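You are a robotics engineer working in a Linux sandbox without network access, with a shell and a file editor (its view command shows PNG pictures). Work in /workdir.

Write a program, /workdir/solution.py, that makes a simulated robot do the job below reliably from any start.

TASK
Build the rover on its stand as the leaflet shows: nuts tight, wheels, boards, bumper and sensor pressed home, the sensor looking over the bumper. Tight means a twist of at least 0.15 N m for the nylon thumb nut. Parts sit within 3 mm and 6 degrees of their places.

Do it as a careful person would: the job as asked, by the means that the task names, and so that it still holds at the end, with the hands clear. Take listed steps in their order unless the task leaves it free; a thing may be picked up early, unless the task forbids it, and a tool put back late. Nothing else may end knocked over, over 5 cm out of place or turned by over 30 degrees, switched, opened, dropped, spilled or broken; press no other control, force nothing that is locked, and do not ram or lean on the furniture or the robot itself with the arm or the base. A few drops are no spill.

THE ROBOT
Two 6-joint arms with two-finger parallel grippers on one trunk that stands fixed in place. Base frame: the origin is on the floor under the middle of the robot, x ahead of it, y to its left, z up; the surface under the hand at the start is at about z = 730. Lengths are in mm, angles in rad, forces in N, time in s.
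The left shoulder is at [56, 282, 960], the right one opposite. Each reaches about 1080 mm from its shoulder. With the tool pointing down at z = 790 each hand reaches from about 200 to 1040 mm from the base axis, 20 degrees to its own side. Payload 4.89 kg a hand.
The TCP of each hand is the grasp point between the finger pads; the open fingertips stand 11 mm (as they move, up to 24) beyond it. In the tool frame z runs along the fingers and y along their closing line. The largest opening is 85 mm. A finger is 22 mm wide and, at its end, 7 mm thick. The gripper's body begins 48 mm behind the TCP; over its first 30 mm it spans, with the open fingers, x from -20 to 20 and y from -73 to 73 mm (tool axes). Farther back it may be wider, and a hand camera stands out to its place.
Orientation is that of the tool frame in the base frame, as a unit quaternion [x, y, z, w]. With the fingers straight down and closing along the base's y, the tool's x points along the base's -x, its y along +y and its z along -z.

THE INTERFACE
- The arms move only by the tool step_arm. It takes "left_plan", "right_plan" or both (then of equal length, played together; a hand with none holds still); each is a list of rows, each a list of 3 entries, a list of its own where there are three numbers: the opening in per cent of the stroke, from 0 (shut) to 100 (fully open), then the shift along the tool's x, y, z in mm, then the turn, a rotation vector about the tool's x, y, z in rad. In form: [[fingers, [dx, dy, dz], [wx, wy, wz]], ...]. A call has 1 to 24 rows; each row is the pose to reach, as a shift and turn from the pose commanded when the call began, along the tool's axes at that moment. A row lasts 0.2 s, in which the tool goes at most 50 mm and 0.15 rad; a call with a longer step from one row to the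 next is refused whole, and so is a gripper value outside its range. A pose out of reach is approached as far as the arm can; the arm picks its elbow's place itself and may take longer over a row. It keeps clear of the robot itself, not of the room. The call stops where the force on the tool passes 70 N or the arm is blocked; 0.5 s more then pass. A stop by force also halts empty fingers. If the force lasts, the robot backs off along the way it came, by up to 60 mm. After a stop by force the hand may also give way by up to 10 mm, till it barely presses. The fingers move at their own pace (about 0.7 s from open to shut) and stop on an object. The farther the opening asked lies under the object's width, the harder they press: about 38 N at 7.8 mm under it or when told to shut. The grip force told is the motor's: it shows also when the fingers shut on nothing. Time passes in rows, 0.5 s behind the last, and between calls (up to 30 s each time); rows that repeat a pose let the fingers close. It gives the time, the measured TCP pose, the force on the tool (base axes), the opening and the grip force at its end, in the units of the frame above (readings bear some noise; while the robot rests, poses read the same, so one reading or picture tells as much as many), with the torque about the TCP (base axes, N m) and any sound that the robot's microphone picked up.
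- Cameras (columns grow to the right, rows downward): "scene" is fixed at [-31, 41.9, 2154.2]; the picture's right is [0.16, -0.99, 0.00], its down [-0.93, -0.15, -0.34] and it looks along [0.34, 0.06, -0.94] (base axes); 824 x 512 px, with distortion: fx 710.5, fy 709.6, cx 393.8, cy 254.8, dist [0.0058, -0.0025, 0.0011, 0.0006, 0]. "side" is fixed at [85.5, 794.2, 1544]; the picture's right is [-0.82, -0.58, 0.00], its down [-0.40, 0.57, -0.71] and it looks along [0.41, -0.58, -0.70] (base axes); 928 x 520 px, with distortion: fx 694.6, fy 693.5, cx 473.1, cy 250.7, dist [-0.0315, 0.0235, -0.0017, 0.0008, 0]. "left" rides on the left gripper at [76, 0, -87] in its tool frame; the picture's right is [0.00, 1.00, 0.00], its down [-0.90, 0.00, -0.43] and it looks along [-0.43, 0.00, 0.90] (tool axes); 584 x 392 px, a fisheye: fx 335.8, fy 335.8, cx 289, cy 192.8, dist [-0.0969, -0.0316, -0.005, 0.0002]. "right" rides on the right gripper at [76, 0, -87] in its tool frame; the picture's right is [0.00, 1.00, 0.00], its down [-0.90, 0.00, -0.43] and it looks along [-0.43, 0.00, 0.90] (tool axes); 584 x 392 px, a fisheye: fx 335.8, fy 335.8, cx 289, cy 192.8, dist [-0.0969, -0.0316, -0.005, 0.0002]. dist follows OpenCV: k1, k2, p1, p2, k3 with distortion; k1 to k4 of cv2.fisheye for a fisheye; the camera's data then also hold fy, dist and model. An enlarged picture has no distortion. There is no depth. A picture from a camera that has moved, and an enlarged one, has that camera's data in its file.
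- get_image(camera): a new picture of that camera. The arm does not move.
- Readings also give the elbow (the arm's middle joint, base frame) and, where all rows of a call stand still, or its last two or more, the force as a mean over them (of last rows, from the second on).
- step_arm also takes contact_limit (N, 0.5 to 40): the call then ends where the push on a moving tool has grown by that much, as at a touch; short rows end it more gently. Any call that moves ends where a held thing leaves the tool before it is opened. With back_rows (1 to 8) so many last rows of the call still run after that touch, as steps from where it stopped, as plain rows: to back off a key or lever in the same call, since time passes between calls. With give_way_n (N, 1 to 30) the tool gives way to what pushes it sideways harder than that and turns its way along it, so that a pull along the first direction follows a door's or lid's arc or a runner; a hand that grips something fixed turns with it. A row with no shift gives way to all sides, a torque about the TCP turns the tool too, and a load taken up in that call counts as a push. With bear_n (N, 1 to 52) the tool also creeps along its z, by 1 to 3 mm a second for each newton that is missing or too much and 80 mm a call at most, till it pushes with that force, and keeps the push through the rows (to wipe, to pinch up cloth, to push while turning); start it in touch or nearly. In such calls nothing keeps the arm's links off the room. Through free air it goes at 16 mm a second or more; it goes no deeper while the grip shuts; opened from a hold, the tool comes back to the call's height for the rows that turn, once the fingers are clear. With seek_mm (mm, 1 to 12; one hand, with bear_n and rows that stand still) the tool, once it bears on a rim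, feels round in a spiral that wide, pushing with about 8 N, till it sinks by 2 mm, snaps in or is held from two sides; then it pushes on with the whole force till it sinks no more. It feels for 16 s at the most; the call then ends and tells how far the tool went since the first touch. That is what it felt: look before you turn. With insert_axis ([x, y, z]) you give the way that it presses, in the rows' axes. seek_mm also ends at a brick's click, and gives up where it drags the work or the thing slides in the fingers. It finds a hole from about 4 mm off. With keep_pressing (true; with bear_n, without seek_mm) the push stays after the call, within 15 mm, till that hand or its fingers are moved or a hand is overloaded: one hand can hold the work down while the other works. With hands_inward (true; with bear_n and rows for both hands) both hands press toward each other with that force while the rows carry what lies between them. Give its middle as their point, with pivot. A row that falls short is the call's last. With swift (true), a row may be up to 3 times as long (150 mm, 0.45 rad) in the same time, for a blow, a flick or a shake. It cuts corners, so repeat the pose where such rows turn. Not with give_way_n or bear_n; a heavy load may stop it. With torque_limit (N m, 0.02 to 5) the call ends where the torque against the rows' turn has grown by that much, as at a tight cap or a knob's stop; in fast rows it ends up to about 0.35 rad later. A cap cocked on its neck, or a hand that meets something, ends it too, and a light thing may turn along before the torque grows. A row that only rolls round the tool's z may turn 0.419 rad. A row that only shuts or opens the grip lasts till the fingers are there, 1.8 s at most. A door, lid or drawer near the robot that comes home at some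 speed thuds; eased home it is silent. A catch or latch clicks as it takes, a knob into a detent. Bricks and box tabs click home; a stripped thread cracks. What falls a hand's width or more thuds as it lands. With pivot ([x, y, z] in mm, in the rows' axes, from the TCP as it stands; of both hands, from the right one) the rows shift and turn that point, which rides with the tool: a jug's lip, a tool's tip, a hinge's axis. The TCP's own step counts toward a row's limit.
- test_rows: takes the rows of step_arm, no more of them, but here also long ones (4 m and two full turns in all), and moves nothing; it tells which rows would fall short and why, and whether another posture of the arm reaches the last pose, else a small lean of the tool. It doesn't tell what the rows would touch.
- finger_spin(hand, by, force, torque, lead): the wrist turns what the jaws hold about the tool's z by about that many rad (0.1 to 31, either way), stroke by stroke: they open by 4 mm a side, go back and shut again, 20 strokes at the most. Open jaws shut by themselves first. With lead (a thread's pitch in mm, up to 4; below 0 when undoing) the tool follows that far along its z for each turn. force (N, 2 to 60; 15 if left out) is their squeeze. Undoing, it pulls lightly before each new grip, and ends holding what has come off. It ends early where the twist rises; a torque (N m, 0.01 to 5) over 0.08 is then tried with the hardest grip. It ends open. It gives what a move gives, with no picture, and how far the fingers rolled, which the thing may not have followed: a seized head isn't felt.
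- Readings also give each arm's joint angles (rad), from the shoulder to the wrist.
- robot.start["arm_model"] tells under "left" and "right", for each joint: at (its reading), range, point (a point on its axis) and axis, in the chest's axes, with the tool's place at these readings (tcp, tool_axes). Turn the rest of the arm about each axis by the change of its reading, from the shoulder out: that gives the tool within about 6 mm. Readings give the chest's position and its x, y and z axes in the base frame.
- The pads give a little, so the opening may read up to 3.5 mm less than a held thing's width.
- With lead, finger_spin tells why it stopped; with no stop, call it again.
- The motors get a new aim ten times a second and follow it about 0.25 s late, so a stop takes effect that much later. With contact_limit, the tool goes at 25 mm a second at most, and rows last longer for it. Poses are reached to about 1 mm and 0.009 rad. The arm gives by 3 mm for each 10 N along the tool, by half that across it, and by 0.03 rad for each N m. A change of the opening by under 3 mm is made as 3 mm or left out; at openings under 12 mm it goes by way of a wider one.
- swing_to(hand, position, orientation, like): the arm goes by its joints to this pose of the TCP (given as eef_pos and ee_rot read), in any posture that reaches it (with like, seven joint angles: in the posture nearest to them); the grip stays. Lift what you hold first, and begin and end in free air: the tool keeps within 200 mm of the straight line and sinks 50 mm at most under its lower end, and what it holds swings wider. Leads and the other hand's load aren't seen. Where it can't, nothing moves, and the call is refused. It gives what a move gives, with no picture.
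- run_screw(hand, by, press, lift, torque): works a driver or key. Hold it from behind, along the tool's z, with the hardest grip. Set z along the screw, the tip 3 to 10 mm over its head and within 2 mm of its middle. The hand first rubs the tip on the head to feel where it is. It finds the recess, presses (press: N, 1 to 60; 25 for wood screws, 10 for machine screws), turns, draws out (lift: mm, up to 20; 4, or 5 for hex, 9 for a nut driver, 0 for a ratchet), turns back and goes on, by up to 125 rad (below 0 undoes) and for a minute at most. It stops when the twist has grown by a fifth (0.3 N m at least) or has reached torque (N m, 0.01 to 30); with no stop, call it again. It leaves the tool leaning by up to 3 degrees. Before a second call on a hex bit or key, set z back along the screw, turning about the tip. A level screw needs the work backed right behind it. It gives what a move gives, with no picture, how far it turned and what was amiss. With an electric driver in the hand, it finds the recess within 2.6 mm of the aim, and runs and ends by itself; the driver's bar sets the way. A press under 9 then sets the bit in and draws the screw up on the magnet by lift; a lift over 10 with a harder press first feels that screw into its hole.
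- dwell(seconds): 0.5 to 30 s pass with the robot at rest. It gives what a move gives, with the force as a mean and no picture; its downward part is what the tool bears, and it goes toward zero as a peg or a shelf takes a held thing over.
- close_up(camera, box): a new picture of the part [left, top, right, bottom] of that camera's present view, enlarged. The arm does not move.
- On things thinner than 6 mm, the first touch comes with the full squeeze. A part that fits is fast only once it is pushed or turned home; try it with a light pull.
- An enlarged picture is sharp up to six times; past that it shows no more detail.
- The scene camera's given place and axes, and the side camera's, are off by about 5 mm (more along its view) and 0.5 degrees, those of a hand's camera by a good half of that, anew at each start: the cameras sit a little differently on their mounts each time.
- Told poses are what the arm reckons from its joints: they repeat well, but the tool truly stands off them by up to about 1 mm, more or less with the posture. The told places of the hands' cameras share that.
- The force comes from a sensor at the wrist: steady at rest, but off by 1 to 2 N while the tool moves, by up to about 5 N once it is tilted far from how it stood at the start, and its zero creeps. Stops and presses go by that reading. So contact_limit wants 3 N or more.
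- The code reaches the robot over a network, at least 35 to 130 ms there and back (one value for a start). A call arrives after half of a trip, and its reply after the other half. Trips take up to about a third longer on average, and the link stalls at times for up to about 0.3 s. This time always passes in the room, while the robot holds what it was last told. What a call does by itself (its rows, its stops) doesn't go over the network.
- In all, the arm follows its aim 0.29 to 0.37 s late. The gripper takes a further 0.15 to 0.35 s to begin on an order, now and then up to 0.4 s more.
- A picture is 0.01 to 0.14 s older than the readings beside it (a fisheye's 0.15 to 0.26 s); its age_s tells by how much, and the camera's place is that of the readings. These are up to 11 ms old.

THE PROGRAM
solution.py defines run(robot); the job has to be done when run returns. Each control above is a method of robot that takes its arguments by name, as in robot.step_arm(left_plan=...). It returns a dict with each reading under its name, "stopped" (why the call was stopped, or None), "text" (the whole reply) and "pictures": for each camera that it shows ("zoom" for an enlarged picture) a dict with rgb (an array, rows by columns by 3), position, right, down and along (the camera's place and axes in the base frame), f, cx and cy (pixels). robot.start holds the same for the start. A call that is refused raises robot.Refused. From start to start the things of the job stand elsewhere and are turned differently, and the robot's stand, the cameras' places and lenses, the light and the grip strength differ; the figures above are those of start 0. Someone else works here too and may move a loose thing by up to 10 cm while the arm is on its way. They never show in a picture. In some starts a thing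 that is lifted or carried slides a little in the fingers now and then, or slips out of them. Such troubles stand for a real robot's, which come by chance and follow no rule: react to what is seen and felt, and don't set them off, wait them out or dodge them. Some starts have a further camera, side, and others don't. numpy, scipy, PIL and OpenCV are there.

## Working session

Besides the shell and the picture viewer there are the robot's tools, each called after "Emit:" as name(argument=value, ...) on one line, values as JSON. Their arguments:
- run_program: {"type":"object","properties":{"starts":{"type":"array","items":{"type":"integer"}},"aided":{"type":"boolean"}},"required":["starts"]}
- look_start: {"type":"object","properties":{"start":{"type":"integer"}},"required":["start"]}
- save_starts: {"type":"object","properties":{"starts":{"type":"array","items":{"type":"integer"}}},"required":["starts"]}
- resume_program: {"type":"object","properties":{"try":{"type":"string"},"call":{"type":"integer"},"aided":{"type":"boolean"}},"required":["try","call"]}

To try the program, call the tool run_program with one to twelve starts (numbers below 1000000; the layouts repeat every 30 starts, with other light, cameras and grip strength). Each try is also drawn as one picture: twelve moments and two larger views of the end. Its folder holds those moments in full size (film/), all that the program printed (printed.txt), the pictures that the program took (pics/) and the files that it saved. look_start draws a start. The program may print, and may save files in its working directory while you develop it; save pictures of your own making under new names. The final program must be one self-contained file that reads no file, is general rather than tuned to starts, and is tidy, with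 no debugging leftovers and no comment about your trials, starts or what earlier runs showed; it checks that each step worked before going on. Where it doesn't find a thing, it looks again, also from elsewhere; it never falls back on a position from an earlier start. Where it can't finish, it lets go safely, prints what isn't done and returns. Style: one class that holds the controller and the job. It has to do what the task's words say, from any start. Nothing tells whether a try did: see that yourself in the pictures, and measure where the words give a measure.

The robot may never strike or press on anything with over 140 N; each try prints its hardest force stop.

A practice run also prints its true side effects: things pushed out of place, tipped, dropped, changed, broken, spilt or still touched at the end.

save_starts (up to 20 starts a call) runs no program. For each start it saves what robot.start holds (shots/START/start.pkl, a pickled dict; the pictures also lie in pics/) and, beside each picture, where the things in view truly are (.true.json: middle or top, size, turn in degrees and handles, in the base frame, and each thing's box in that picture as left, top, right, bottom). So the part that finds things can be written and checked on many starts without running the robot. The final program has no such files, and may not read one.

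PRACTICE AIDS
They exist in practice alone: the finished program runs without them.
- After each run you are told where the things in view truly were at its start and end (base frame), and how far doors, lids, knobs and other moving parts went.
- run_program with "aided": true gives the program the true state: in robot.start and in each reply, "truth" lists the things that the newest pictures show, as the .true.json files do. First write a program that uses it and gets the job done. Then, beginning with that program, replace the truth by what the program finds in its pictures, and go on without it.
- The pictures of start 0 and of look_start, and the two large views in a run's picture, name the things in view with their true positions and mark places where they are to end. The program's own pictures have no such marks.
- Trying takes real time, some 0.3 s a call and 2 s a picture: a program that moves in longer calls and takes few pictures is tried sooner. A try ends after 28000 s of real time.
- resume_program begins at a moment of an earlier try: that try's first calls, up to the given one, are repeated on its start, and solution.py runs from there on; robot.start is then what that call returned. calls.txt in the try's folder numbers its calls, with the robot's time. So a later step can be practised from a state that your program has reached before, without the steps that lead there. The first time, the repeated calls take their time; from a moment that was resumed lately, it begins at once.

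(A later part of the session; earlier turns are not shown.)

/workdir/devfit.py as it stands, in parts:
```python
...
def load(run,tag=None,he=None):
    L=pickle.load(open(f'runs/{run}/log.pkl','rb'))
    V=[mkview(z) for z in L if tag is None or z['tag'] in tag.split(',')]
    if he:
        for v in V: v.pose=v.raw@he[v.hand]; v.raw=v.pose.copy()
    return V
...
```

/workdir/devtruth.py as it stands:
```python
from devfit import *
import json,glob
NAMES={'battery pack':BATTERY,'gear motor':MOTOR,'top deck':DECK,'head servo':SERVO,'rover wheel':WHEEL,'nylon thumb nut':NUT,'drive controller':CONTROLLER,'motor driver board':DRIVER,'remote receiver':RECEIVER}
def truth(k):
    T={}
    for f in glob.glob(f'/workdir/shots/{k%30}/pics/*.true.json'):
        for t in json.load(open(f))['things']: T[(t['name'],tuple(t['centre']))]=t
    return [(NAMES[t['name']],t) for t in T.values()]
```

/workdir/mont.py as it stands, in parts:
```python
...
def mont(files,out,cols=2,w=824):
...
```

```bash
cd /workdir; cat src/e_arm.py src/i_scan.py core.py t2.py survey0.py
```

```text
# ---------------------------------------------------------------- arm, gripper and hand camera

SIDES = {"left": 1, "right": -1}
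DOWN = np.diag([-1.0, 1.0, -1.0])
SHOULDER = np.array([60.0, 420.0, 960.0])
UPPER_ARM, FOREARM, WRIST_ASIDE, WRIST_LINK, HAND_LENGTH = 425.0, 392.2, 134.0, 100.0, 242.0
JOINT_LIMITS = np.array([(-2.9, 2.9), (-1.6, 1.9), (0.3, 2.7), (-1.1, 4.7), (0.35, 2.8), (-2.98, 2.98)])
STROKE = 85.2


def posture(hand, pose):
    """The arm's joint angles for a tool pose, with its wrist joints' places; None if out of reach."""
    mirror = np.array([1, SIDES[hand], 1])
    x, z = pose[:3, 0] * mirror, pose[:3, 2] * mirror
    wrist = pose[:3, 3] * mirror - HAND_LENGTH * z - SHOULDER
    out = math.hypot(wrist[0], wrist[1])
    if out < 270 or wrist[0] < 150:
        return None
    heading = math.atan2(wrist[1], wrist[0]) + math.asin(WRIST_ASIDE / out)
    ahead = np.array([math.cos(heading), math.sin(heading), 0])
    aside = np.array([-ahead[1], ahead[0], 0])
    pitch = math.atan2(-z[2], -z @ ahead)
    link = math.sin(pitch) * ahead - math.cos(pitch) * EZ
    knuckle = wrist - WRIST_LINK * link
    far, high = knuckle @ ahead, knuckle[2]
    bend = (far ** 2 + high ** 2 - UPPER_ARM ** 2 - FOREARM ** 2) / (2 * UPPER_ARM * FOREARM)
    if abs(bend) > 1:
        return None
    elbow = math.acos(bend)
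    lean = math.atan2(far, high) - math.atan2(FOREARM * math.sin(elbow), UPPER_ARM + FOREARM * bend)
    roll = math.atan2(np.cross(link, x) @ z, -link @ x)
    angles = np.array([-heading, lean, elbow, lean + elbow + pitch - math.pi / 2, math.acos(-z @ aside), roll])
    if np.any(angles < JOINT_LIMITS[:, 0]) or np.any(angles > JOINT_LIMITS[:, 1]):
        return None
    places = np.array([wrist, wrist + 15 * link, knuckle, knuckle + WRIST_ASIDE * aside]) + SHOULDER
    return Record(angles=angles, places=places * mirror, elbow=elbow, roll=roll * SIDES[hand])


def route(hand, start, end, shares):
    """Poses along a straight move, the wrist rolling the way that stays inside its range."""
    swing = Rotation.from_matrix(aligning(start[:3, 2], end[:3, 2])).as_rotvec()
    swung = Rotation.from_rotvec(swing).as_matrix() @ start[:3, :3]
    roll = math.atan2(end[:3, 0] @ swung[:, 1], end[:3, 0] @ swung[:, 0])
    first, last = posture(hand, start), posture(hand, end)
    if first and last:
        roll += 2 * np.pi * round((first.roll - last.roll - roll) / (2 * np.pi))
    shares = np.asarray(shares, float)[:, None]
    poses = np.tile(np.eye(4), (len(shares), 1, 1))
    poses[:, :3, :3] = (Rotation.from_rotvec(shares * swing).as_matrix() @ start[:3, :3]
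                        @ Rotation.from_rotvec(shares * roll * EZ).as_matrix())
    poses[:, :3, 3] = start[:3, 3] + shares * (end[:3, 3] - start[:3, 3])
    return poses, np.hypot(np.linalg.norm(swing), roll) if angle(start[:3, 2], end[:3, 2]) > 0.01 else abs(roll)


def fingertip(opening):
    """How far the fingertips stand beyond the TCP."""
    return math.sqrt(57.5 ** 2 - (37 - (STROKE - opening) / 2) ** 2) - 33


def lens_pixel(lens, direction):
    """Where a direction in a fisheye camera's own axes shows in its picture."""
    off = math.atan2(math.hypot(*direction[:2]), direction[2])
    radius = off * np.polyval(np.r_[lens["dist"][::-1], 1], off ** 2)
    return np.array([lens["cx"], lens["cy"]]) + lens["f"] * radius * direction[:2] / (math.hypot(*direction[:2]) + 1e-9)


def camera_pose(picture):
    axes = np.column_stack([picture["right"], picture["down"], picture["along"]])
    return frame(picture["position"], Rotation.from_matrix(axes).as_matrix())
    # ------------------------------------------------------------ keeping track of the loose parts

    def ground(self, points):
        """The height of the mat or the table under these points."""
        local = place(inverse(self.bench), points)[..., :2]
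        on_mat = np.all((local > MAT_LOW) & (local < MAT_HIGH), -1)
        return self.bench[2, 3] - STAND_HEIGHT - MAT_THICKNESS * ~on_mat

    def bodies(self, but=None):
        """All that is known to stand on the table, as solids with their poses."""
        return [(LEAFLET, self.bench)] + [(t.part.body, t.pose) for t in self.things if t is not but]

    def slopes_at(self, part, spot):
        """The directions in which a part at this spot may lean down from an edge of the mat."""
        local = place(inverse(self.bench), spot)
        return [sign * self.bench[:3, axis] for axis in (0, 1) for sign, edge in ((-1, MAT_LOW), (1, MAT_HIGH))
                if -9 < sign * (local[axis] - edge[axis]) < part.body.radius + 9]

    def attitudes(self, part, spot, any_way):
        """The ways a part may lie at a spot."""
        yaws = [turn(EZ, a) for a in np.arange(0, 360, 7.5)]
        slopes = self.slopes_at(part, spot)
        if part.round:
            ups = list(sphere(200)) if slopes or any_way else [yaw[:, 0] for yaw in yaws]
            return np.array([aligning(EZ, up) for up in [EZ, -EZ] + ups])
        if any_way:
            return np.array([yaw @ aligning(up, EZ) for up in sphere(70) for yaw in yaws[::2]])
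        return np.array([yaw @ rest for rest in part.rests for yaw in yaws]
                        + [turn(np.cross(EZ, slope), lean) @ yaw
                           for slope in slopes for lean in (14, 28, 42, 56) for yaw in yaws])

    def refit(self, thing, views, reaches=(2.5, 1.5, 1, 0.7)):
        """Fit a loose thing to the pictures, resting flat if it seems to; gives how well it matches."""
        part, others = thing.part, self.bodies(but=thing)
        pose = fit(part.body, thing.pose, views, reaches, others, (30, 30, 3, 0.1, 0.1, 1))
        options = [(match(part, pose, views, others), pose)]
        flat, lean = levelled(part, pose)
        if lean < 25 and lowest(part, flat) < self.bench[2, 3] - STAND_HEIGHT + 9:
            middle = place(flat, part.body.middle)
            sight = middle - views[0].pose[:3, 3]
            flat = shifted(flat, sight / sight[2] * (self.ground(middle) - lowest(part, flat)))
            flat = fit(part.body, flat, views, (1.5, 1, 0.7), others, RESTING)
            likelier = 0.03 if self.slopes_at(part, middle) else 0.1
            options.append((match(part, flat, views, others) * (1 + likelier + 0.03 * (flat[2, 2] > 0.9)), flat))
        thing.match, thing.pose = max(options, key=lambda option: option[0])
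        return thing.match

    def sightings(self, part, view, margin, any_way):
        """All parts of a kind that one picture shows on ground that is not yet accounted for."""
        rows, columns = np.indices(view.shades.shape)
        mat = self.bench[2, 3] - STAND_HEIGHT
        local = place(inverse(self.bench), on_level(view, np.dstack([columns, rows])[::4, ::4], mat))[..., :2]
        near = np.all((local > MAT_LOW - margin) & (local < MAT_HIGH + [TABLE_RIM, margin]), -1)
        allowed = cv2.resize(near.astype(np.uint8), view.shades.shape[::-1]) > 0
        allowed &= ~covered(view, [(body, pose) for body, pose in self.bodies() + view.own])
        found = []
        for pixel in seeds(part, view, allowed, view.f / (view.pose[2, 3] - mat)):
            spot = on_level(view, pixel, self.ground(on_level(view, pixel, mat + 10)))
            tries = [loose(part, pose) for pose in search(part, view, spot, self.attitudes(part, spot, any_way))]
            tries = [t for t in tries if in_view(view, place(t.pose, part.body.hull), 0).mean() > 0.85]
            if tries:
                best = max(tries, key=lambda thing: self.refit(thing, [view]))
                if best.match > SEEN:
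                    found.append(best)
        return found

    def missing(self, part):
        held = sum(hand.load is not None and hand.load.part is part for hand in self.hands.values())
        return part.count - held - sum(thing.part is part for thing in self.things)

    def scan(self, views, margin=110, any_way=False):
        """Search the pictures for the parts whose places are not known."""
        for part in LOOSE:
            if self.missing(part):
                found = [thing for view in views for thing in self.sightings(part, view, margin, any_way)]
                for thing in sorted(found, key=lambda thing: -thing.match):
                    if self.missing(part) and not any(overlap(thing, other) for other in self.things):
                        self.things.append(thing)

import glob
for _f in sorted(glob.glob('/workdir/src/[a-f]*.py')):
    exec(compile(open(_f).read(),_f,'exec'))
import time,sys
from devtruth import *
SEEN=.25; TABLE_RIM=60
def loose(part,pose): return Record(part=part,pose=pose,match=0,fitted=False)
exec('class B:\n'+open('src/i_scan.py').read())
CH={0:(588,85),1:(639,-64),2:(639,-65),3:(638,-16),4:(686,35),5:(689,35),6:(635,35),7:(588,86),8:(589,-17),9:(539,37),10:(588,-67),11:(540,-13)}
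ims=[]
def show(x):
    v=x.view; im=overlay(v,[(x.part.body,x.pose)],1.2,s=2); c=(project(v,middle_of(x))*2).astype(int); r=int(x.part.body.radius*4.5)+10
    im=cv2.resize(cv2.getRectSubPix(im,(2*r,2*r),(float(c[0]),float(c[1]))),(200,200),interpolation=cv2.INTER_AREA); cv2.putText(im,f'{k} {x.part.name[:5]} {x.match:.2f}',(2,12),0,.45,(0,0,255),1); ims.append(im)
for k in map(int,sys.argv[1:]):
    V=load(f'009_start{k}'); C=frame((*CH[k],773.5),turn(EZ,180))
    ch={v.hand:fit(CHASSIS.body,C,[v],(5,3,2,1,1),spread=LEVEL) for v in V if v.tag=='chassis'}
    Ct=frame((round((CH[k][0]-38.5)/50)*50+38.5,round((CH[k][1]-35)/50)*50+35,773.5),turn(EZ,180))
    T=[v for v in V if v.tag=='tile']
    for v in T:
        v.pose=Ct@inverse(ch[v.hand])@v.pose
        px=np.vstack([w.smooth[mat_pixels(w)][::9] for w in V if w.hand==v.hand and w.tag=='tile']); v.gain=(np.array(PAINTS['mat'][:3])/np.median(px,0)).astype(np.float32); v.shades=shade_of(v)
    b=B(); b.bench=Ct; b.things=[loose(CHASSIS,Ct)]; b.hands={}
    allf=[]; old=b.sightings
    def spy(*a):
        f=old(*a); allf.extend(f)
        for x in f: x.view=a[1]
        return f
    b.sightings=spy
    t0=time.time(); b.scan(T); out=[]
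    for part,t in truth(k):
        c=[x for x in b.things if x.part is part]
        if not c: out.append(f'MISS {part.name}'); continue
        x=min(c,key=lambda x:np.linalg.norm(middle_of(x)-t['centre'])); d=np.linalg.norm(middle_of(x)-t['centre']); tilt=angle(x.pose[:3,2],EZ)
        dy=0 if part.round or t['tilt']>3 else (np.degrees(np.arctan2(x.pose[1,0],x.pose[0,0]))-t['yaw']-{'battery':90,'motor':180,'motor driver':90,'receiver':90,'deck':-90}.get(part.name,0)+180/len(part.turns))%(360/len(part.turns))-180/len(part.turns)
        if d>6 or abs(tilt-t['tilt'])>5 or abs(dy)>4 or x.match<.45: out.append(f"{part.name} d{d:.0f} tilt {tilt:.0f}/{t['tilt']} dy{dy:.0f} m{x.match:.2f}"); show(x)
    [show(x) for x in b.things if x.part in(SENSOR,BUMPER) and x.match<.5]
    false=[(f.part.name,round(f.match,2),show(f))[:2] for f in allf if f.match>.36 and not any(x.part is f.part and np.linalg.norm(middle_of(x)-middle_of(f))<12 for x in b.things)]
    print(k,f'{time.time()-t0:.0f}s',len(b.things),out,[(x.part.name,round(angle(x.pose[:3,2],EZ)),round(x.match,2)) for x in b.things if x.part in(SENSOR,BUMPER)],'false',false)
mont(ims,f'v/t{sys.argv[1]}.png',8,200)
import sys; sys.path.insert(0,'/workdir')
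from core import *
import pickle, time
class B:
    def __init__(s,robot):
        s.robot=robot; s.told=dict(robot.start); s.aim={h:s.tool(h) for h in SIDES}; s.log=[]
        s.lens={h:robot.start['pictures'][h] for h in SIDES}; s.mount={h:inverse(s.tool(h))@camera_pose(s.lens[h]) for h in SIDES}
    def tool(s,h): return frame(s.told[h+'_eef_pos'],Rotation.from_quat(s.told[h+'_ee_rot']).as_matrix())
    def move(s,h,P):
        a=s.aim[h]; _,ang=route(h,a,P,[1]); n=int(np.ceil(max(apart(a,P)[0]/46,ang/.135)))+3
        legs=int(np.ceil(n/22)); n=int(np.ceil((n-3)/legs))+3
        v=np.minimum(1,np.minimum(np.arange(1,n+1),np.arange(n,0,-1))/3.); sh=np.cumsum(v)/v.sum()
        for k in range(legs):
            poses,_=route(h,a,P,(k+sh)/legs); back=inverse(s.aim[h])
            rows=[[100,(back@p)[:3,3].tolist(),Rotation.from_matrix((back@p)[:3,:3]).as_rotvec().tolist()] for p in poses]
            r=s.robot.step_arm(**{h+'_plan':rows}); s.told.update(r); s.aim[h]=poses[-1]
            if r['stopped']: print(r['text'])
        t1=s.tool(h); s.told.update(s.robot.dwell(seconds=.5))
        s.err.append(np.r_[step_between(P,t1),step_between(P,s.tool(h))])
    err=[]
    def snap(s,h,p,half,tag):
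        q=place(inverse(s.tool(h)@s.mount[h]),p); a=half/q[2]
        c=np.array([lens_pixel(s.lens[h],q/q[2]+[k*a,0,0]) for k in (-1,1)]); y=np.clip(c[:,1].mean(),8,384)
        box=[int(max(0,c[0,0])),int(y-8),int(min(584,c[1,0])),int(y+8)]
        z=s.robot.close_up(camera=h,box=box)['pictures']['zoom']
        s.log.append(dict(z,tag=tag,hand=h,pose=s.tool(h),box=box))
        return Record(pose=camera_pose(z),f=z['f'],centre=np.array([z['cx'],z['cy']]),rgb=z['rgb'])
def run(robot):
    t0=time.time(); w0=time.monotonic()
    s=B(robot)
    for h,k in SIDES.items(): s.move(h,frame(np.r_[s.aim[h][:2,3],1130],DOWN))
    s.move('right',frame((430,-480,1130),DOWN))
    s.move('left',frame((600,20,1150),DOWN))
    v=s.snap('left',place(s.tool('left')@s.mount['left'],(0,-120,400)),430,'over')
    g=cv2.GaussianBlur(v.rgb,(0,0),1.5).astype(float)+4; m=((g[...,1]>1.2*g[...,0])&(g[...,1]>1.1*g[...,2])).astype(np.uint8)
    m=cv2.morphologyEx(m,cv2.MORPH_OPEN,np.ones((3,3)))
    n,lab,st,_=cv2.connectedComponentsWithStats(m); big=[i for i in range(1,n) if st[i,4]>.2*st[1:,4].max()]
    yy,xx=np.nonzero(np.isin(lab,big)); d=np.c_[(np.c_[xx,yy]-v.centre)/v.f,np.ones(len(xx))]@v.pose[:3,:3].T
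    P=v.pose[:3,3]+d*((741-v.pose[2,3])/d[:,2:]); r=cv2.minAreaRect(P[:,:2].astype(np.float32)); print('mat',np.round(r[0]),np.round(r[1]),round(r[2],1))
    cx,cy=r[0]
    for h,ys in (('left',(115,345)),('right',(-115,-345))):
        for y in ys:
            s.move(h,frame((cx+6,cy+y,1085),DOWN))
            for x in (-100,100): s.snap(h,(cx+x,cy+y,745),170,'tile')
            if abs(y)<200:
                s.snap(h,(cx+30,cy,770),170,'chassis')
                s.move(h,frame((cx+60,cy+y,1100),turn(EY,-25)@DOWN)); s.snap(h,(cx+240,cy,860),330,'leaf')
        s.move(h,frame((430,480*SIDES[h],1130),DOWN))
    np.set_printoptions(precision=2,suppress=True,linewidth=200)
    print(np.abs(np.array(s.err)).mean(0)*([1,1,1,57,57,57]*2),s.told['time_s'],round(time.time()-t0))
    pickle.dump(s.log,open('log.pkl','wb'))
```

```bash
cd /workdir; cat devfit.py devtruth.py mont.py dv.py; ls runs runs/009_start0 start0/pics shots | head -80; ls v | head -100
```

```text
from core import *
import pickle
from mont import mont
np.set_printoptions(precision=2,suppress=True,linewidth=200)
def mkview(z):
    ax=np.array([z['right'],z['down'],z['along']]).T
    u,_,vt=np.linalg.svd(ax)
    v=Record(pose=frame(z['position'],u@vt),f=z['f'],centre=np.array([z['cx'],z['cy']]),rgb=z['rgb'],own=[],tag=z.get('tag'),hand=z.get('hand'),tool=z.get('pose'),n=z.get('n'))
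    v.smooth=cv2.GaussianBlur(z['rgb'],(0,0),.8).astype(np.float32)
    v.raw=v.pose.copy()
    return v
def load(run,tag=None,he=None):
    L=pickle.load(open(f'runs/{run}/log.pkl','rb'))
    V=[mkview(z) for z in L if tag is None or z['tag'] in tag.split(',')]
    if he:
        for v in V: v.pose=v.raw@he[v.hand]; v.raw=v.pose.copy()
    return V
def overlay(v,items,g=1.5,s=2,col=(0,255,255)):
    im=cv2.resize((255*(v.rgb[:,:,::-1]/255.)**(1/g)).astype(np.uint8),None,fx=s,fy=s,interpolation=cv2.INTER_CUBIC)
    for b,p in items:
        i=seen_edges(b,p,v,[(bb,pp) for bb,pp in items if bb is not b])
        for q in project(v,place(p,b.points[i])): cv2.circle(im,tuple(int(x) for x in ((q+.5)*s-.5)*16),int(16*max(1,s*.7)),col,-1,cv2.LINE_AA,4)
    return im
def rectify(v,F,xr,yr,s=8):
    X,Y=np.meshgrid(np.arange(xr[0],xr[1],1/s),np.arange(yr[1],yr[0],-1/s))
    uv=project(v,place(F,np.stack([X,Y,0*X],-1))).astype(np.float32)
    return cv2.remap(v.rgb[:,:,::-1].copy(),uv[...,0],uv[...,1],cv2.INTER_CUBIC)
def grid(im,xr,yr,s,g=10,gain=1.5):
    im=(255*(im/255.)**(1/gain)).astype(np.uint8)
    for x in range(int(np.ceil(xr[0]/g))*g,int(xr[1]),g):
        for y in range(int(np.ceil(yr[0]/g))*g,int(yr[1]),g): cv2.drawMarker(im,(int((x-xr[0])*s),int((yr[1]-y)*s)),(0,255,255),cv2.MARKER_CROSS,5)
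        cv2.putText(im,str(x),(int((x-xr[0])*s)-8,12),0,.4,(0,255,255),1)
    for y in range(int(np.ceil(yr[0]/g))*g,int(yr[1]),g): cv2.putText(im,str(y),(0,int((yr[1]-y)*s)+4),0,.4,(0,255,255),1)
    return im
def bundle(make,P,pose,V,free=(),he=False,reaches=(3,2,1.5,1,.7,.5,.3,.3),nuis=.3,nrot=1e-5,level=True,spacing=1.5,others=(),fixz=False,verbose=True,keep=False,fixpose=False):
    """dims + pose + handeye + per-stop nuisance (about the object)"""
    P=dict(P); free=list(free); keys=sorted({tuple(np.round(v.raw[:3,3],0)) for v in V})
    grp=[keys.index(tuple(np.round(v.raw[:3,3],0))) for v in V]
    nf=len(free); n=12+nf+6*len(keys); H=np.eye(4); nu=np.zeros((len(keys),6)); C=frame(pose[:3,3]); Ci=inverse(C)
    cam=lambda v,k: nudged(C,nu[k])@Ci@v.raw@H
    for reach in reaches:
        b=solid(make(Record(**P)),spacing); D=[]
        for k in free:
            c=solid(make(Record(**dict(P,**{k:P[k]+.02}))),50)
            D.append((c.starts[b.edge]+b.share[:,None]*(c.stops-c.starts)[b.edge]-b.points)/.02@pose[:3,:3].T)
        A=np.zeros((n,n)); g=np.zeros(n); res=[]
        for v,k in zip(V,grp):
            v.pose=cam(v,k)
            i=seen_edges(b,pose,v,others)
            if len(i)<5: continue
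            p=place(pose,b.points[i]); a,d,c=match_edges(v,p,b.tangents[i]@pose[:3,:3].T,reach)
            w=c*b.stretch[i]/(1+(d/(reach*.8))**2)
            J=np.zeros((len(i),n)); J[:,:3]=a; J[:,3:6]=np.cross(p-pose[:3,3],a)
            R=v.pose[:3,:3]; J[:,6:9]=-a@R; J[:,9:12]=-np.cross(p-v.pose[:3,3],a)@R
            for j in range(nf): J[:,12+j]=np.sum(D[j][i]*a,1)
            J[:,12+nf+6*k:18+nf+6*k]=-np.c_[a,np.cross(p-C[:3,3],a)]
            A+=J.T@(J*w[:,None]); g+=J.T@(w*d); res.append(np.c_[d,c])
        pr=np.full(n,1e-3); pr[3:5]=1e12 if level else 1e-3; pr[6:12]=1e-2 if he else 1e14; pr[12:12+nf]=.5
        if fixz: pr[2]=1e12
        if fixpose: pr[:6]=1e12
        pr[12+nf:]=np.tile([1/nuis**2]*3+[1/nrot**2]*3,len(keys)); g[12+nf:]-=pr[12+nf:]*nu.ravel()
        x=np.linalg.solve(A+np.diag(pr),g)
        pose=nudged(pose,x[:6]); H=H@nudged(np.eye(4),x[6:12]); nu+=x[12+nf:].reshape(-1,6)
        for j,k in enumerate(free): P[k]+=x[12+j]
    for v,k in zip(V,grp): v.pose=cam(v,k)
    if keep:
        for v in V: v.raw=v.pose.copy()
    res=np.vstack(res)
    if verbose:
        print('pose',pose[:3,3],Rotation.from_matrix(pose[:3,:3]).as_euler('xyz',degrees=True),'med',np.median(abs(res[res[:,1]>.5,0])).round(3),'inl',np.mean((abs(res[:,0])<.25)&(res[:,1]>.5)).round(2),'nuis',nu.std(0)*[1,1,1,57,57,57])
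        if he: print('he',H[:3,3],np.degrees(Rotation.from_matrix(H[:3,:3]).as_rotvec()))
        if free: print({k:round(float(P[k]),2) for k in free})
    return P,pose,H
from devfit import *
import json,glob
NAMES={'battery pack':BATTERY,'gear motor':MOTOR,'top deck':DECK,'head servo':SERVO,'rover wheel':WHEEL,'nylon thumb nut':NUT,'drive controller':CONTROLLER,'motor driver board':DRIVER,'remote receiver':RECEIVER}
def truth(k):
    T={}
    for f in glob.glob(f'/workdir/shots/{k%30}/pics/*.true.json'):
        for t in json.load(open(f))['things']: T[(t['name'],tuple(t['centre']))]=t
    return [(NAMES[t['name']],t) for t in T.values()]
import sys,cv2,numpy as np
def mont(files,out,cols=2,w=824):
    ims=[]
    for f in files:
        im=cv2.imread(f) if isinstance(f,str) else f
        s=w/im.shape[1]
        im=cv2.resize(im,None,fx=s,fy=s,interpolation=cv2.INTER_AREA if s<1 else cv2.INTER_CUBIC)
        if isinstance(f,str): cv2.putText(im,f.split('/')[-1][:-4],(4,14),0,.45,(0,255,255),1)
        ims.append(im)
    h=max(i.shape[0] for i in ims)
    ims=[cv2.copyMakeBorder(i[:,:w],0,h-i.shape[0],0,max(0,w-i.shape[1]),0) for i in ims]
    while len(ims)%cols: ims.append(np.zeros_like(ims[0]))
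    cv2.imwrite(out,np.vstack([np.hstack(ims[i:i+cols]) for i in range(0,len(ims),cols)]))
if __name__=='__main__':
    mont(sys.argv[4:],sys.argv[1],int(sys.argv[2]),int(sys.argv[3]))
import numpy as np, cv2, pickle
from xlib import T,rx,ry,rz,CAM_R,CAM_P
from mont import mont
def proj(z,P):
    q=(np.asarray(P)-z['position'])@np.array([z['right'],z['down'],z['along']]).T
    return q[...,:2]/q[...,2:]*z['f']+[z['cx'],z['cy']]
def rect(z,F,xr,yr,s=8,grid=10,gain=1):
    xs=np.arange(xr[0],xr[1],1/s); ys=np.arange(yr[1],yr[0],-1/s)
    X,Y=np.meshgrid(xs,ys); P=np.stack([X,Y,0*X],-1)@F[:3,:3].T+F[:3,3]
    uv=proj(z,P).astype(np.float32)
    im=cv2.remap(z['rgb'][:,:,::-1].copy(),uv[...,0],uv[...,1],cv2.INTER_CUBIC)
    if gain!=1: im=(255*(im/255.)**(1/gain)).astype(np.uint8)
    if grid:
        for x in range(int(np.ceil(xr[0]/grid))*grid,int(xr[1]),grid):
            for y in range(int(np.ceil(yr[0]/grid))*grid,int(yr[1]),grid):
                cv2.drawMarker(im,(int((x-xr[0])*s),int((yr[1]-y)*s)),(0,255,255),cv2.MARKER_CROSS,5)
            cv2.putText(im,str(x),(int((x-xr[0])*s)-8,12),0,.4,(0,255,255),1)
        for y in range(int(np.ceil(yr[0]/grid))*grid,int(yr[1]),grid): cv2.putText(im,str(y),(0,int((yr[1]-y)*s)+4),0,.4,(0,255,255),1)
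    return im
def gam(z,g=1.6): return (255*(z['rgb'][:,:,::-1]/255.)**(1/g)).astype(np.uint8)
runs:
004_start0
005_start0
006_start0
007_start0
008_start0
009_start0
009_start1
009_start10
009_start11
009_start2
009_start3
009_start4
009_start5
009_start6
009_start7
009_start8
009_start9

runs/009_start0:
calls.txt
film
film.png
log.pkl
pics
printed.txt
solution.py

shots:
0
1
10
11
12
13
14
15
16
17
18
19
2
20
21
22
23
24
25
26
27
28
29
3
4
5
6
7
8
9

start0/pics:
000_left.json
000_left.png
000_right.json
000_right.png
000_scene.json
000_scene.png
000_side.json
000_side.png
a.png
b.png
m0.png
m1.png
m2.png
m3.png
m4.png
o1
o2
t0.png
t6.png
```

```bash
cd /workdir; ls -t v pics | head -40; ls runs/009_start0/pics runs/009_start0/film; cat runs/009_start0/calls.txt | head -30; cat shots/0/pics/000_scene.true.json | head -c 1500
```

```text
v:
a.png
o1
t0.png
o2
t6.png
m0.png
b.png
m4.png
m3.png
m2.png
m1.png

pics:
runs/009_start0/film:
00_0s.png
01_5s.png
02_5s.png
03_12s.png
04_19s.png
05_19s.png
06_25s.png
07_25s.png
08_31s.png
09_37s.png
10_37s.png
11_42s.png

runs/009_start0/pics:
000_left.json
000_left.png
000_right.json
000_right.png
000_scene.json
000_scene.png
000_side.json
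000_side.png
011_zoom.json
011_zoom.png
014_zoom.json
014_zoom.png
015_zoom.json
015_zoom.png
016_zoom.json
016_zoom.png
020_zoom.json
020_zoom.png
023_zoom.json
023_zoom.png
024_zoom.json
024_zoom.png
031_zoom.json
031_zoom.png
032_zoom.json
032_zoom.png
033_zoom.json
033_zoom.png
036_zoom.json
036_zoom.png
040_zoom.json
040_zoom.png
041_zoom.json
041_zoom.png
1 1.8 s step_arm
2 2.8 s dwell
3 4.3 s step_arm
4 5.4 s dwell
5 8.3 s step_arm
6 9.3 s dwell
7 11.8 s step_arm
8 12.9 s dwell
9 12.9 s close_up
10 15.3 s step_arm
11 16.3 s dwell
12 16.4 s close_up
13 16.4 s close_up
14 16.5 s close_up
15 18.6 s step_arm
16 19.6 s dwell
17 19.7 s close_up
18 22.2 s step_arm
19 23.2 s dwell
20 23.3 s close_up
21 23.3 s close_up
22 25.4 s step_arm
23 26.5 s dwell
24 30.0 s step_arm
25 31.0 s dwell
26 31.1 s close_up
27 31.1 s close_up
28 31.2 s close_up
29 33.3 s step_arm
30 34.4 s dwell
{"time_s": 0.0, "things": [{"name": "battery pack", "centre": [489.0, -57.0, 751.0], "size": [38.0, 72.0, 20.0], "yaw": -86.0, "tilt": 0, "foot_top_z": [741.0, 760.0], "box": [468, 245, 489, 282]}, {"name": "gear motor", "centre": [435.0, 454.0, 757.0], "size": [64.0, 22.0, 33.0], "yaw": -87.0, "tilt": 0, "foot_top_z": [741.0, 774.0], "box": [217, 242, 251, 258]}, {"name": "gear motor", "centre": [634.0, 395.0, 757.0], "size": [64.0, 22.0, 33.0], "yaw": 94.0, "tilt": 0, "foot_top_z": [741.0, 774.0], "box": [266, 163, 297, 178]}, {"name": "gear motor", "centre": [512.0, 404.0, 757.0], "size": [64.0, 22.0, 33.0], "yaw": 136.0, "tilt": 0, "foot_top_z": [741.0, 774.0], "box": [250, 207, 281, 234]}, {"name": "gear motor", "centre": [650.0, 520.0, 741.0], "size": [64.0, 22.0, 33.0], "yaw": -171.0, "tilt": 90, "foot_top_z": [730.0, 752.0], "box": [222, 143, 239, 173]}, {"name": "top deck", "centre": [608.0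, 290.0, 749.0], "size": [110.0, 172.0, 16.0], "yaw": -92.0, "tilt": 0, "foot_top_z": [741.0, 757.0], "box": [293, 151, 360, 230]}, {"name": "head servo", "centre": [621.0, 197.0, 758.0], "size": [23.0, 12.0, 35.0], "yaw": 40.0, "tilt": 0, "foot_top_z": [741.0, 776.0], "box": [364, 181, 374, 196]}, {"name": "rover wheel", "centre": [449.0, -120.0, 751.0], "size": [56.0, 55.0, 20.0], "yaw": 2.0, "tilt": 0, "foot_top_z": [741.0, 761.0], "box": [492, 272, 521, 300]}, {"name": "rover wheel", "centre": [473.0, -232.0, 751.0], "size": [56.0, 55.0, 20.0], "yaw": -90.0, "tilt": 0, "foot_to
```

View /workdir/start0/pics/000_scene.png

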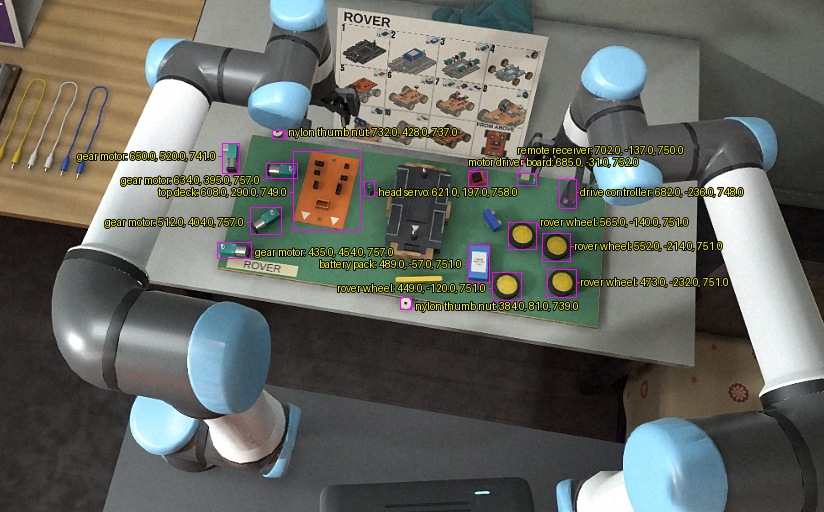

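```bash
cd /workdir; cat > /tmp/a.py <<'E'
import sys; sys.path.insert(0,'/workdir')
from devfit import *
for r in ['004_start0','005_start0','006_start0','007_start0','008_start0']:
    try:
        L=pickle.load(open(f'runs/{r}/log.pkl','rb'))
        from collections import Counter
        print(r,Counter((z.get('tag'),z.get('hand')) for z in L))
    except Exception as e: print(r,e)
E
python3 /tmp/a.py; ls runs/004_start0/pics | head -70 | tr '\n' ' '; ls runs/005_start0/pics | tr '\n' ' '
```

```text
004_start0 [Errno 2] No such file or directory: 'runs/004_start0/log.pkl'
005_start0 Counter({('motor', 'left'): 2, ('chassis', 'left'): 1, ('motor side', 'left'): 1, ('servo', 'left'): 1, ('nut', 'left'): 1, ('ctrl', 'right'): 1, ('driver', 'right'): 1, ('recv', 'right'): 1, ('wheel', 'right'): 1, ('sensor', 'right'): 1, ('bumper', 'right'): 1})
006_start0 Counter({('chassis', 'left'): 45, ('deck', 'left'): 27, ('x', 'right'): 16, ('motor', 'left'): 8, ('nut', 'left'): 8, ('servo', 'left'): 8, ('ctrl', 'right'): 8, ('recv', 'right'): 8, ('driver', 'right'): 8, ('sensor', 'right'): 8, ('wheel', 'right'): 8, ('battery', 'right'): 8, ('bumper', 'right'): 8})
007_start0 Counter({('ctrl', 'left'): 6, ('recv', 'left'): 6, ('driver', 'left'): 6, ('sensor', 'left'): 6, ('bumper', 'left'): 6, ('wheel', 'left'): 6, ('battery', 'left'): 6, ('nut', 'right'): 6, ('servo', 'right'): 6, ('motor', 'right'): 6, ('ctrl_own', 'right'): 1, ('recv_own', 'right'): 1, ('driver_own', 'right'): 1, ('sensor_own', 'right'): 1, ('bumper_own', 'right'): 1, ('wheel_own', 'right'): 1, ('battery_own', 'right'): 1, ('nut_own', 'left'): 1, ('servo_own', 'left'): 1, ('motor_own', 'left'): 1})
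008_start0 Counter({('cal', 'left'): 9, ('cal', 'right'): 9, ('front', 'left'): 6, ('fing', 'left'): 4, ('fing', 'right'): 4, ('leaf', 'left'): 3})
000_left.json 000_left.png 000_right.json 000_right.png 000_scene.json 000_scene.png 000_side.json 000_side.png 001_zoom.json 001_zoom.png 002_zoom.json 002_zoom.png 003_zoom.json 003_zoom.png 004_zoom.json 004_zoom.png 005_zoom.json 005_zoom.png 006_zoom.json 006_zoom.png 008_right.json 008_right.png 009_zoom.json 009_zoom.png 000_left.json 000_left.png 000_right.json 000_right.png 000_scene.json 000_scene.png 000_side.json 000_side.png 003_zoom.json 003_zoom.png 004_left.json 004_left.png 007_zoom.json 007_zoom.png 009_zoom.json 009_zoom.png 011_zoom.json 011_zoom.png 014_zoom.json 014_zoom.png 016_zoom.json 016_zoom.png 020_zoom.json 020_zoom.png 022_zoom.json 022_zoom.png 024_zoom.json 024_zoom.png 026_zoom.json 026_zoom.png 029_zoom.json 029_zoom.png 031_zoom.json 031_zoom.png 
```

```bash
cd /workdir; cat > /tmp/a.py <<'E'
import sys; sys.path.insert(0,'/workdir')
from devfit import *
L=pickle.load(open('runs/008_start0/log.pkl','rb'))
mont([z['rgb'][:,:,::-1].copy() for z in L if z['tag']=='leaf'],'v/a.png',3,640)
L=pickle.load(open('runs/008_start0/log.pkl','rb'))
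g=lambda z:(255*(z['rgb'][:,:,::-1]/255.)**(1/1.5)).astype(np.uint8)
mont([g(z) for z in L if z['tag']=='front'],'v/b.png',3,584)
E
python3 /tmp/a.py
```

```text
(no output)
```

View /workdir/v/a.png

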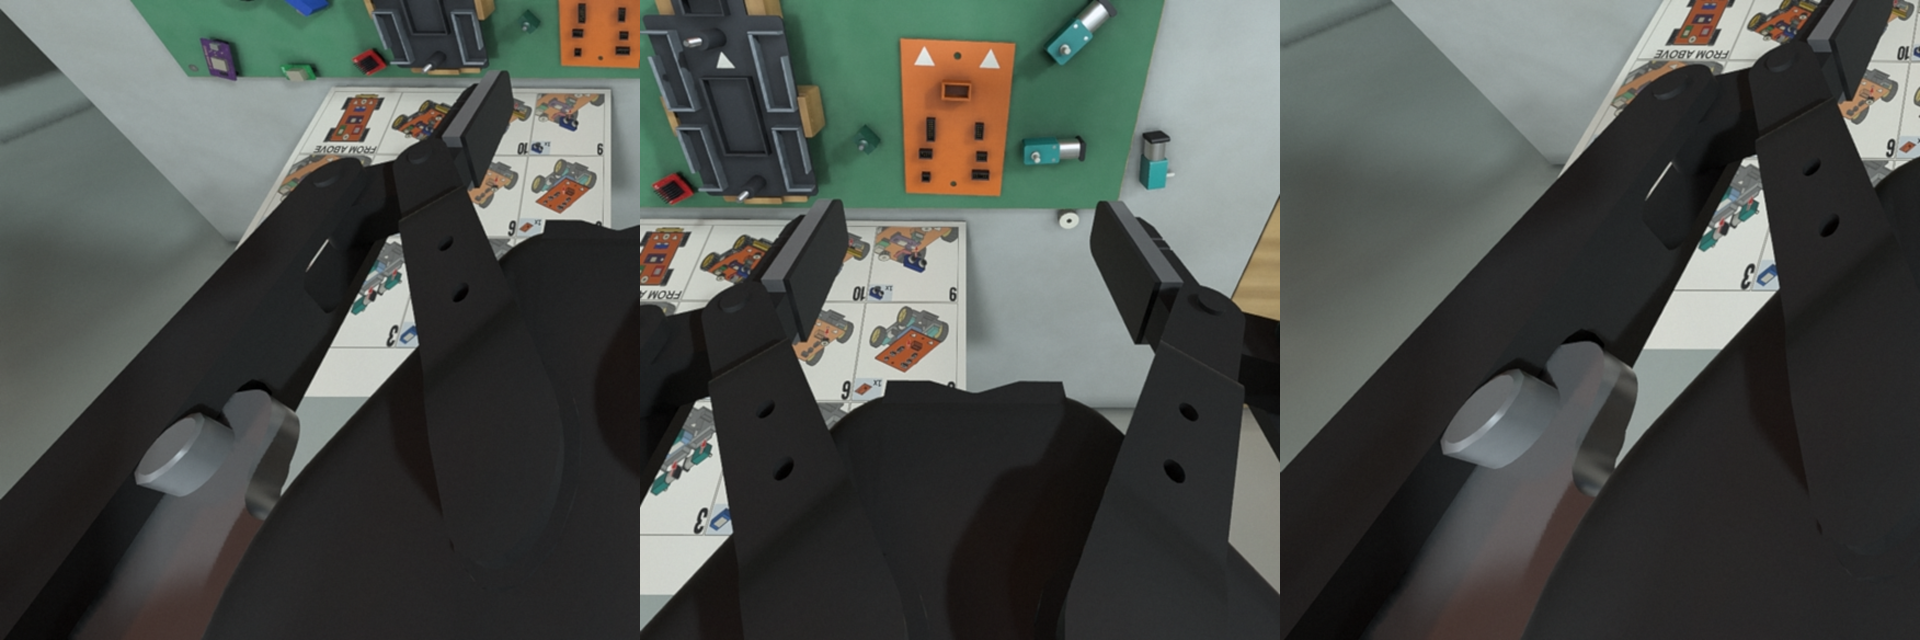

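View /workdir/v/b.png

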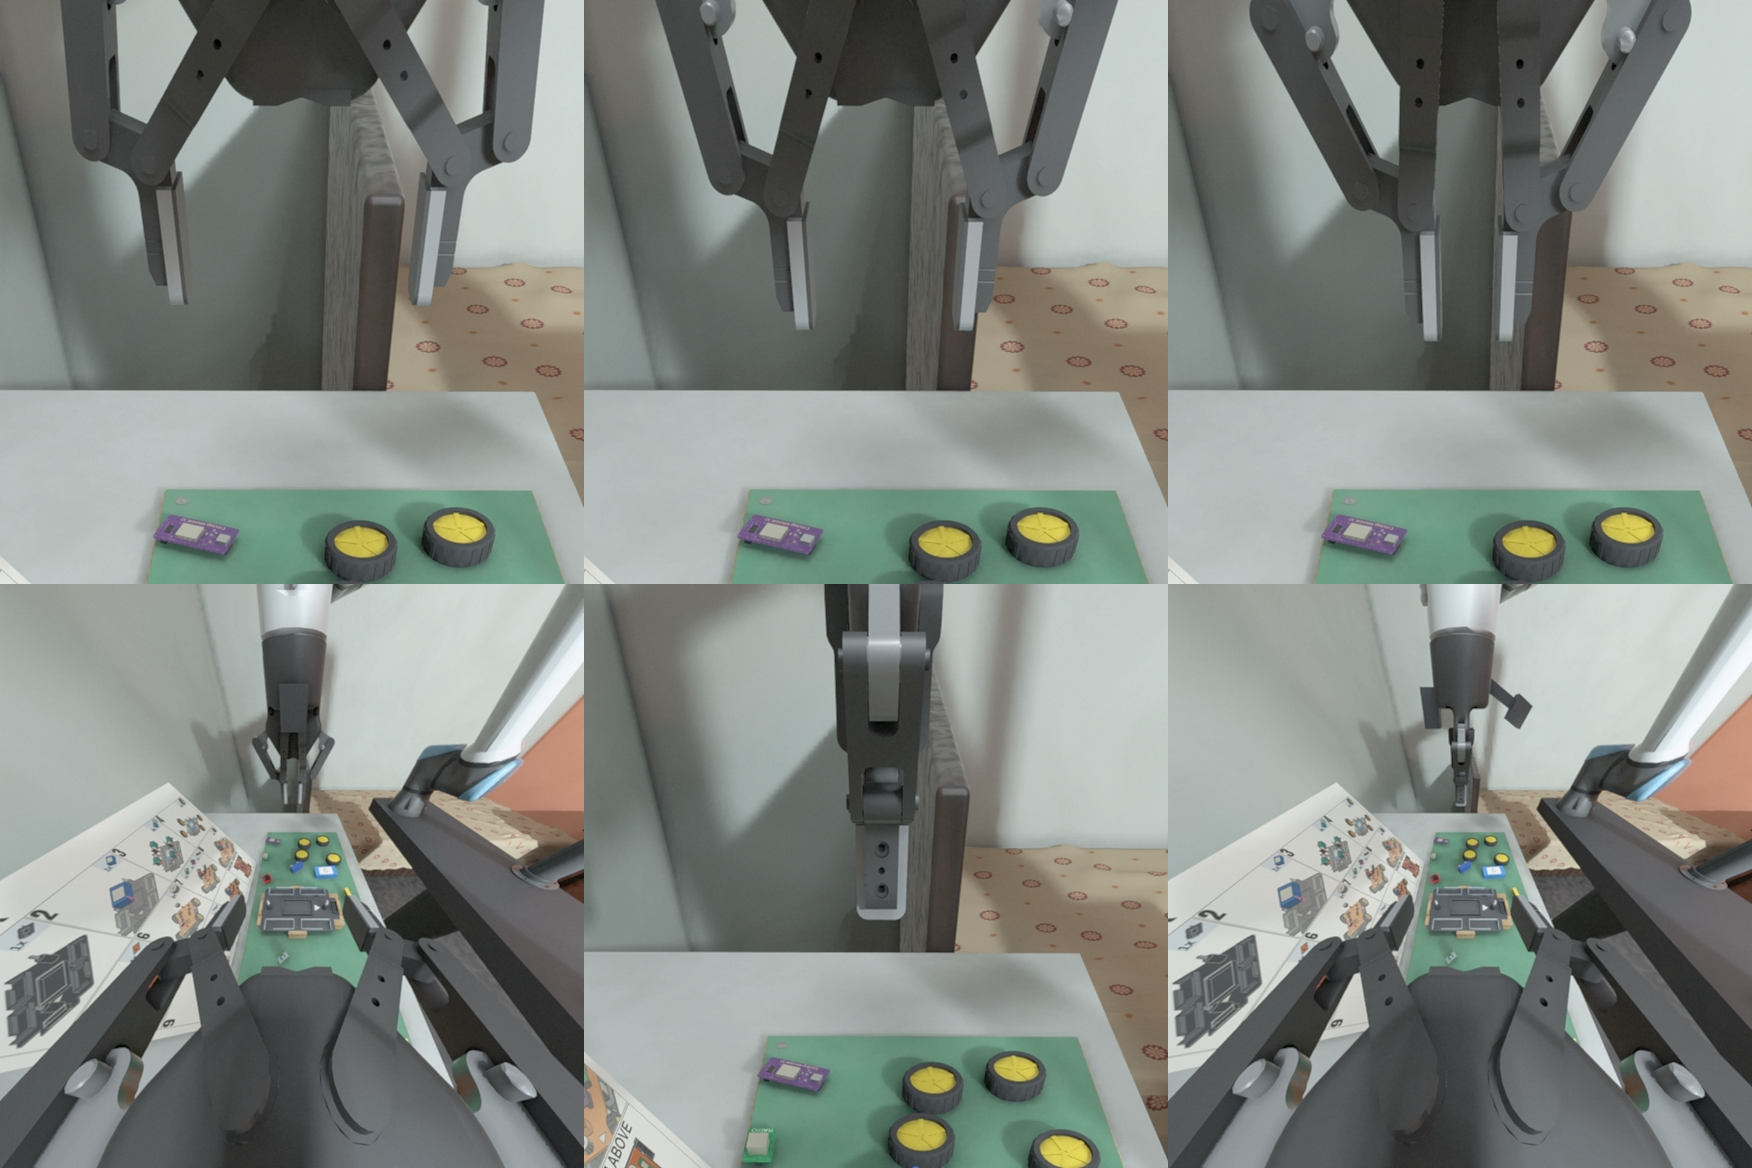

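```bash
cd /workdir; ls -la runs/004_start0/pics/*zoom.png; python3 - <<'E'
import cv2,numpy as np
from mont import mont
mont([f'runs/004_start0/pics/00{i}_zoom.png' for i in (1,2,3,4)],'v/a.png',2,900)
E
```

```text
-rw-r--r-- 1 agent agent 678225 Jan  1  1970 runs/004_start0/pics/001_zoom.png
-rw-r--r-- 1 agent agent 689291 Jan  1  1970 runs/004_start0/pics/002_zoom.png
-rw-r--r-- 1 agent agent 766039 Jan  1  1970 runs/004_start0/pics/003_zoom.png
-rw-r--r-- 1 agent agent 770661 Jan  1  1970 runs/004_start0/pics/004_zoom.png
-rw-r--r-- 1 agent agent 649556 Jan  1  1970 runs/004_start0/pics/005_zoom.png
-rw-r--r-- 1 agent agent 639772 Jan  1  1970 runs/004_start0/pics/006_zoom.png
-rw-r--r-- 1 agent agent 364140 Jan  1  1970 runs/004_start0/pics/009_zoom.png
```

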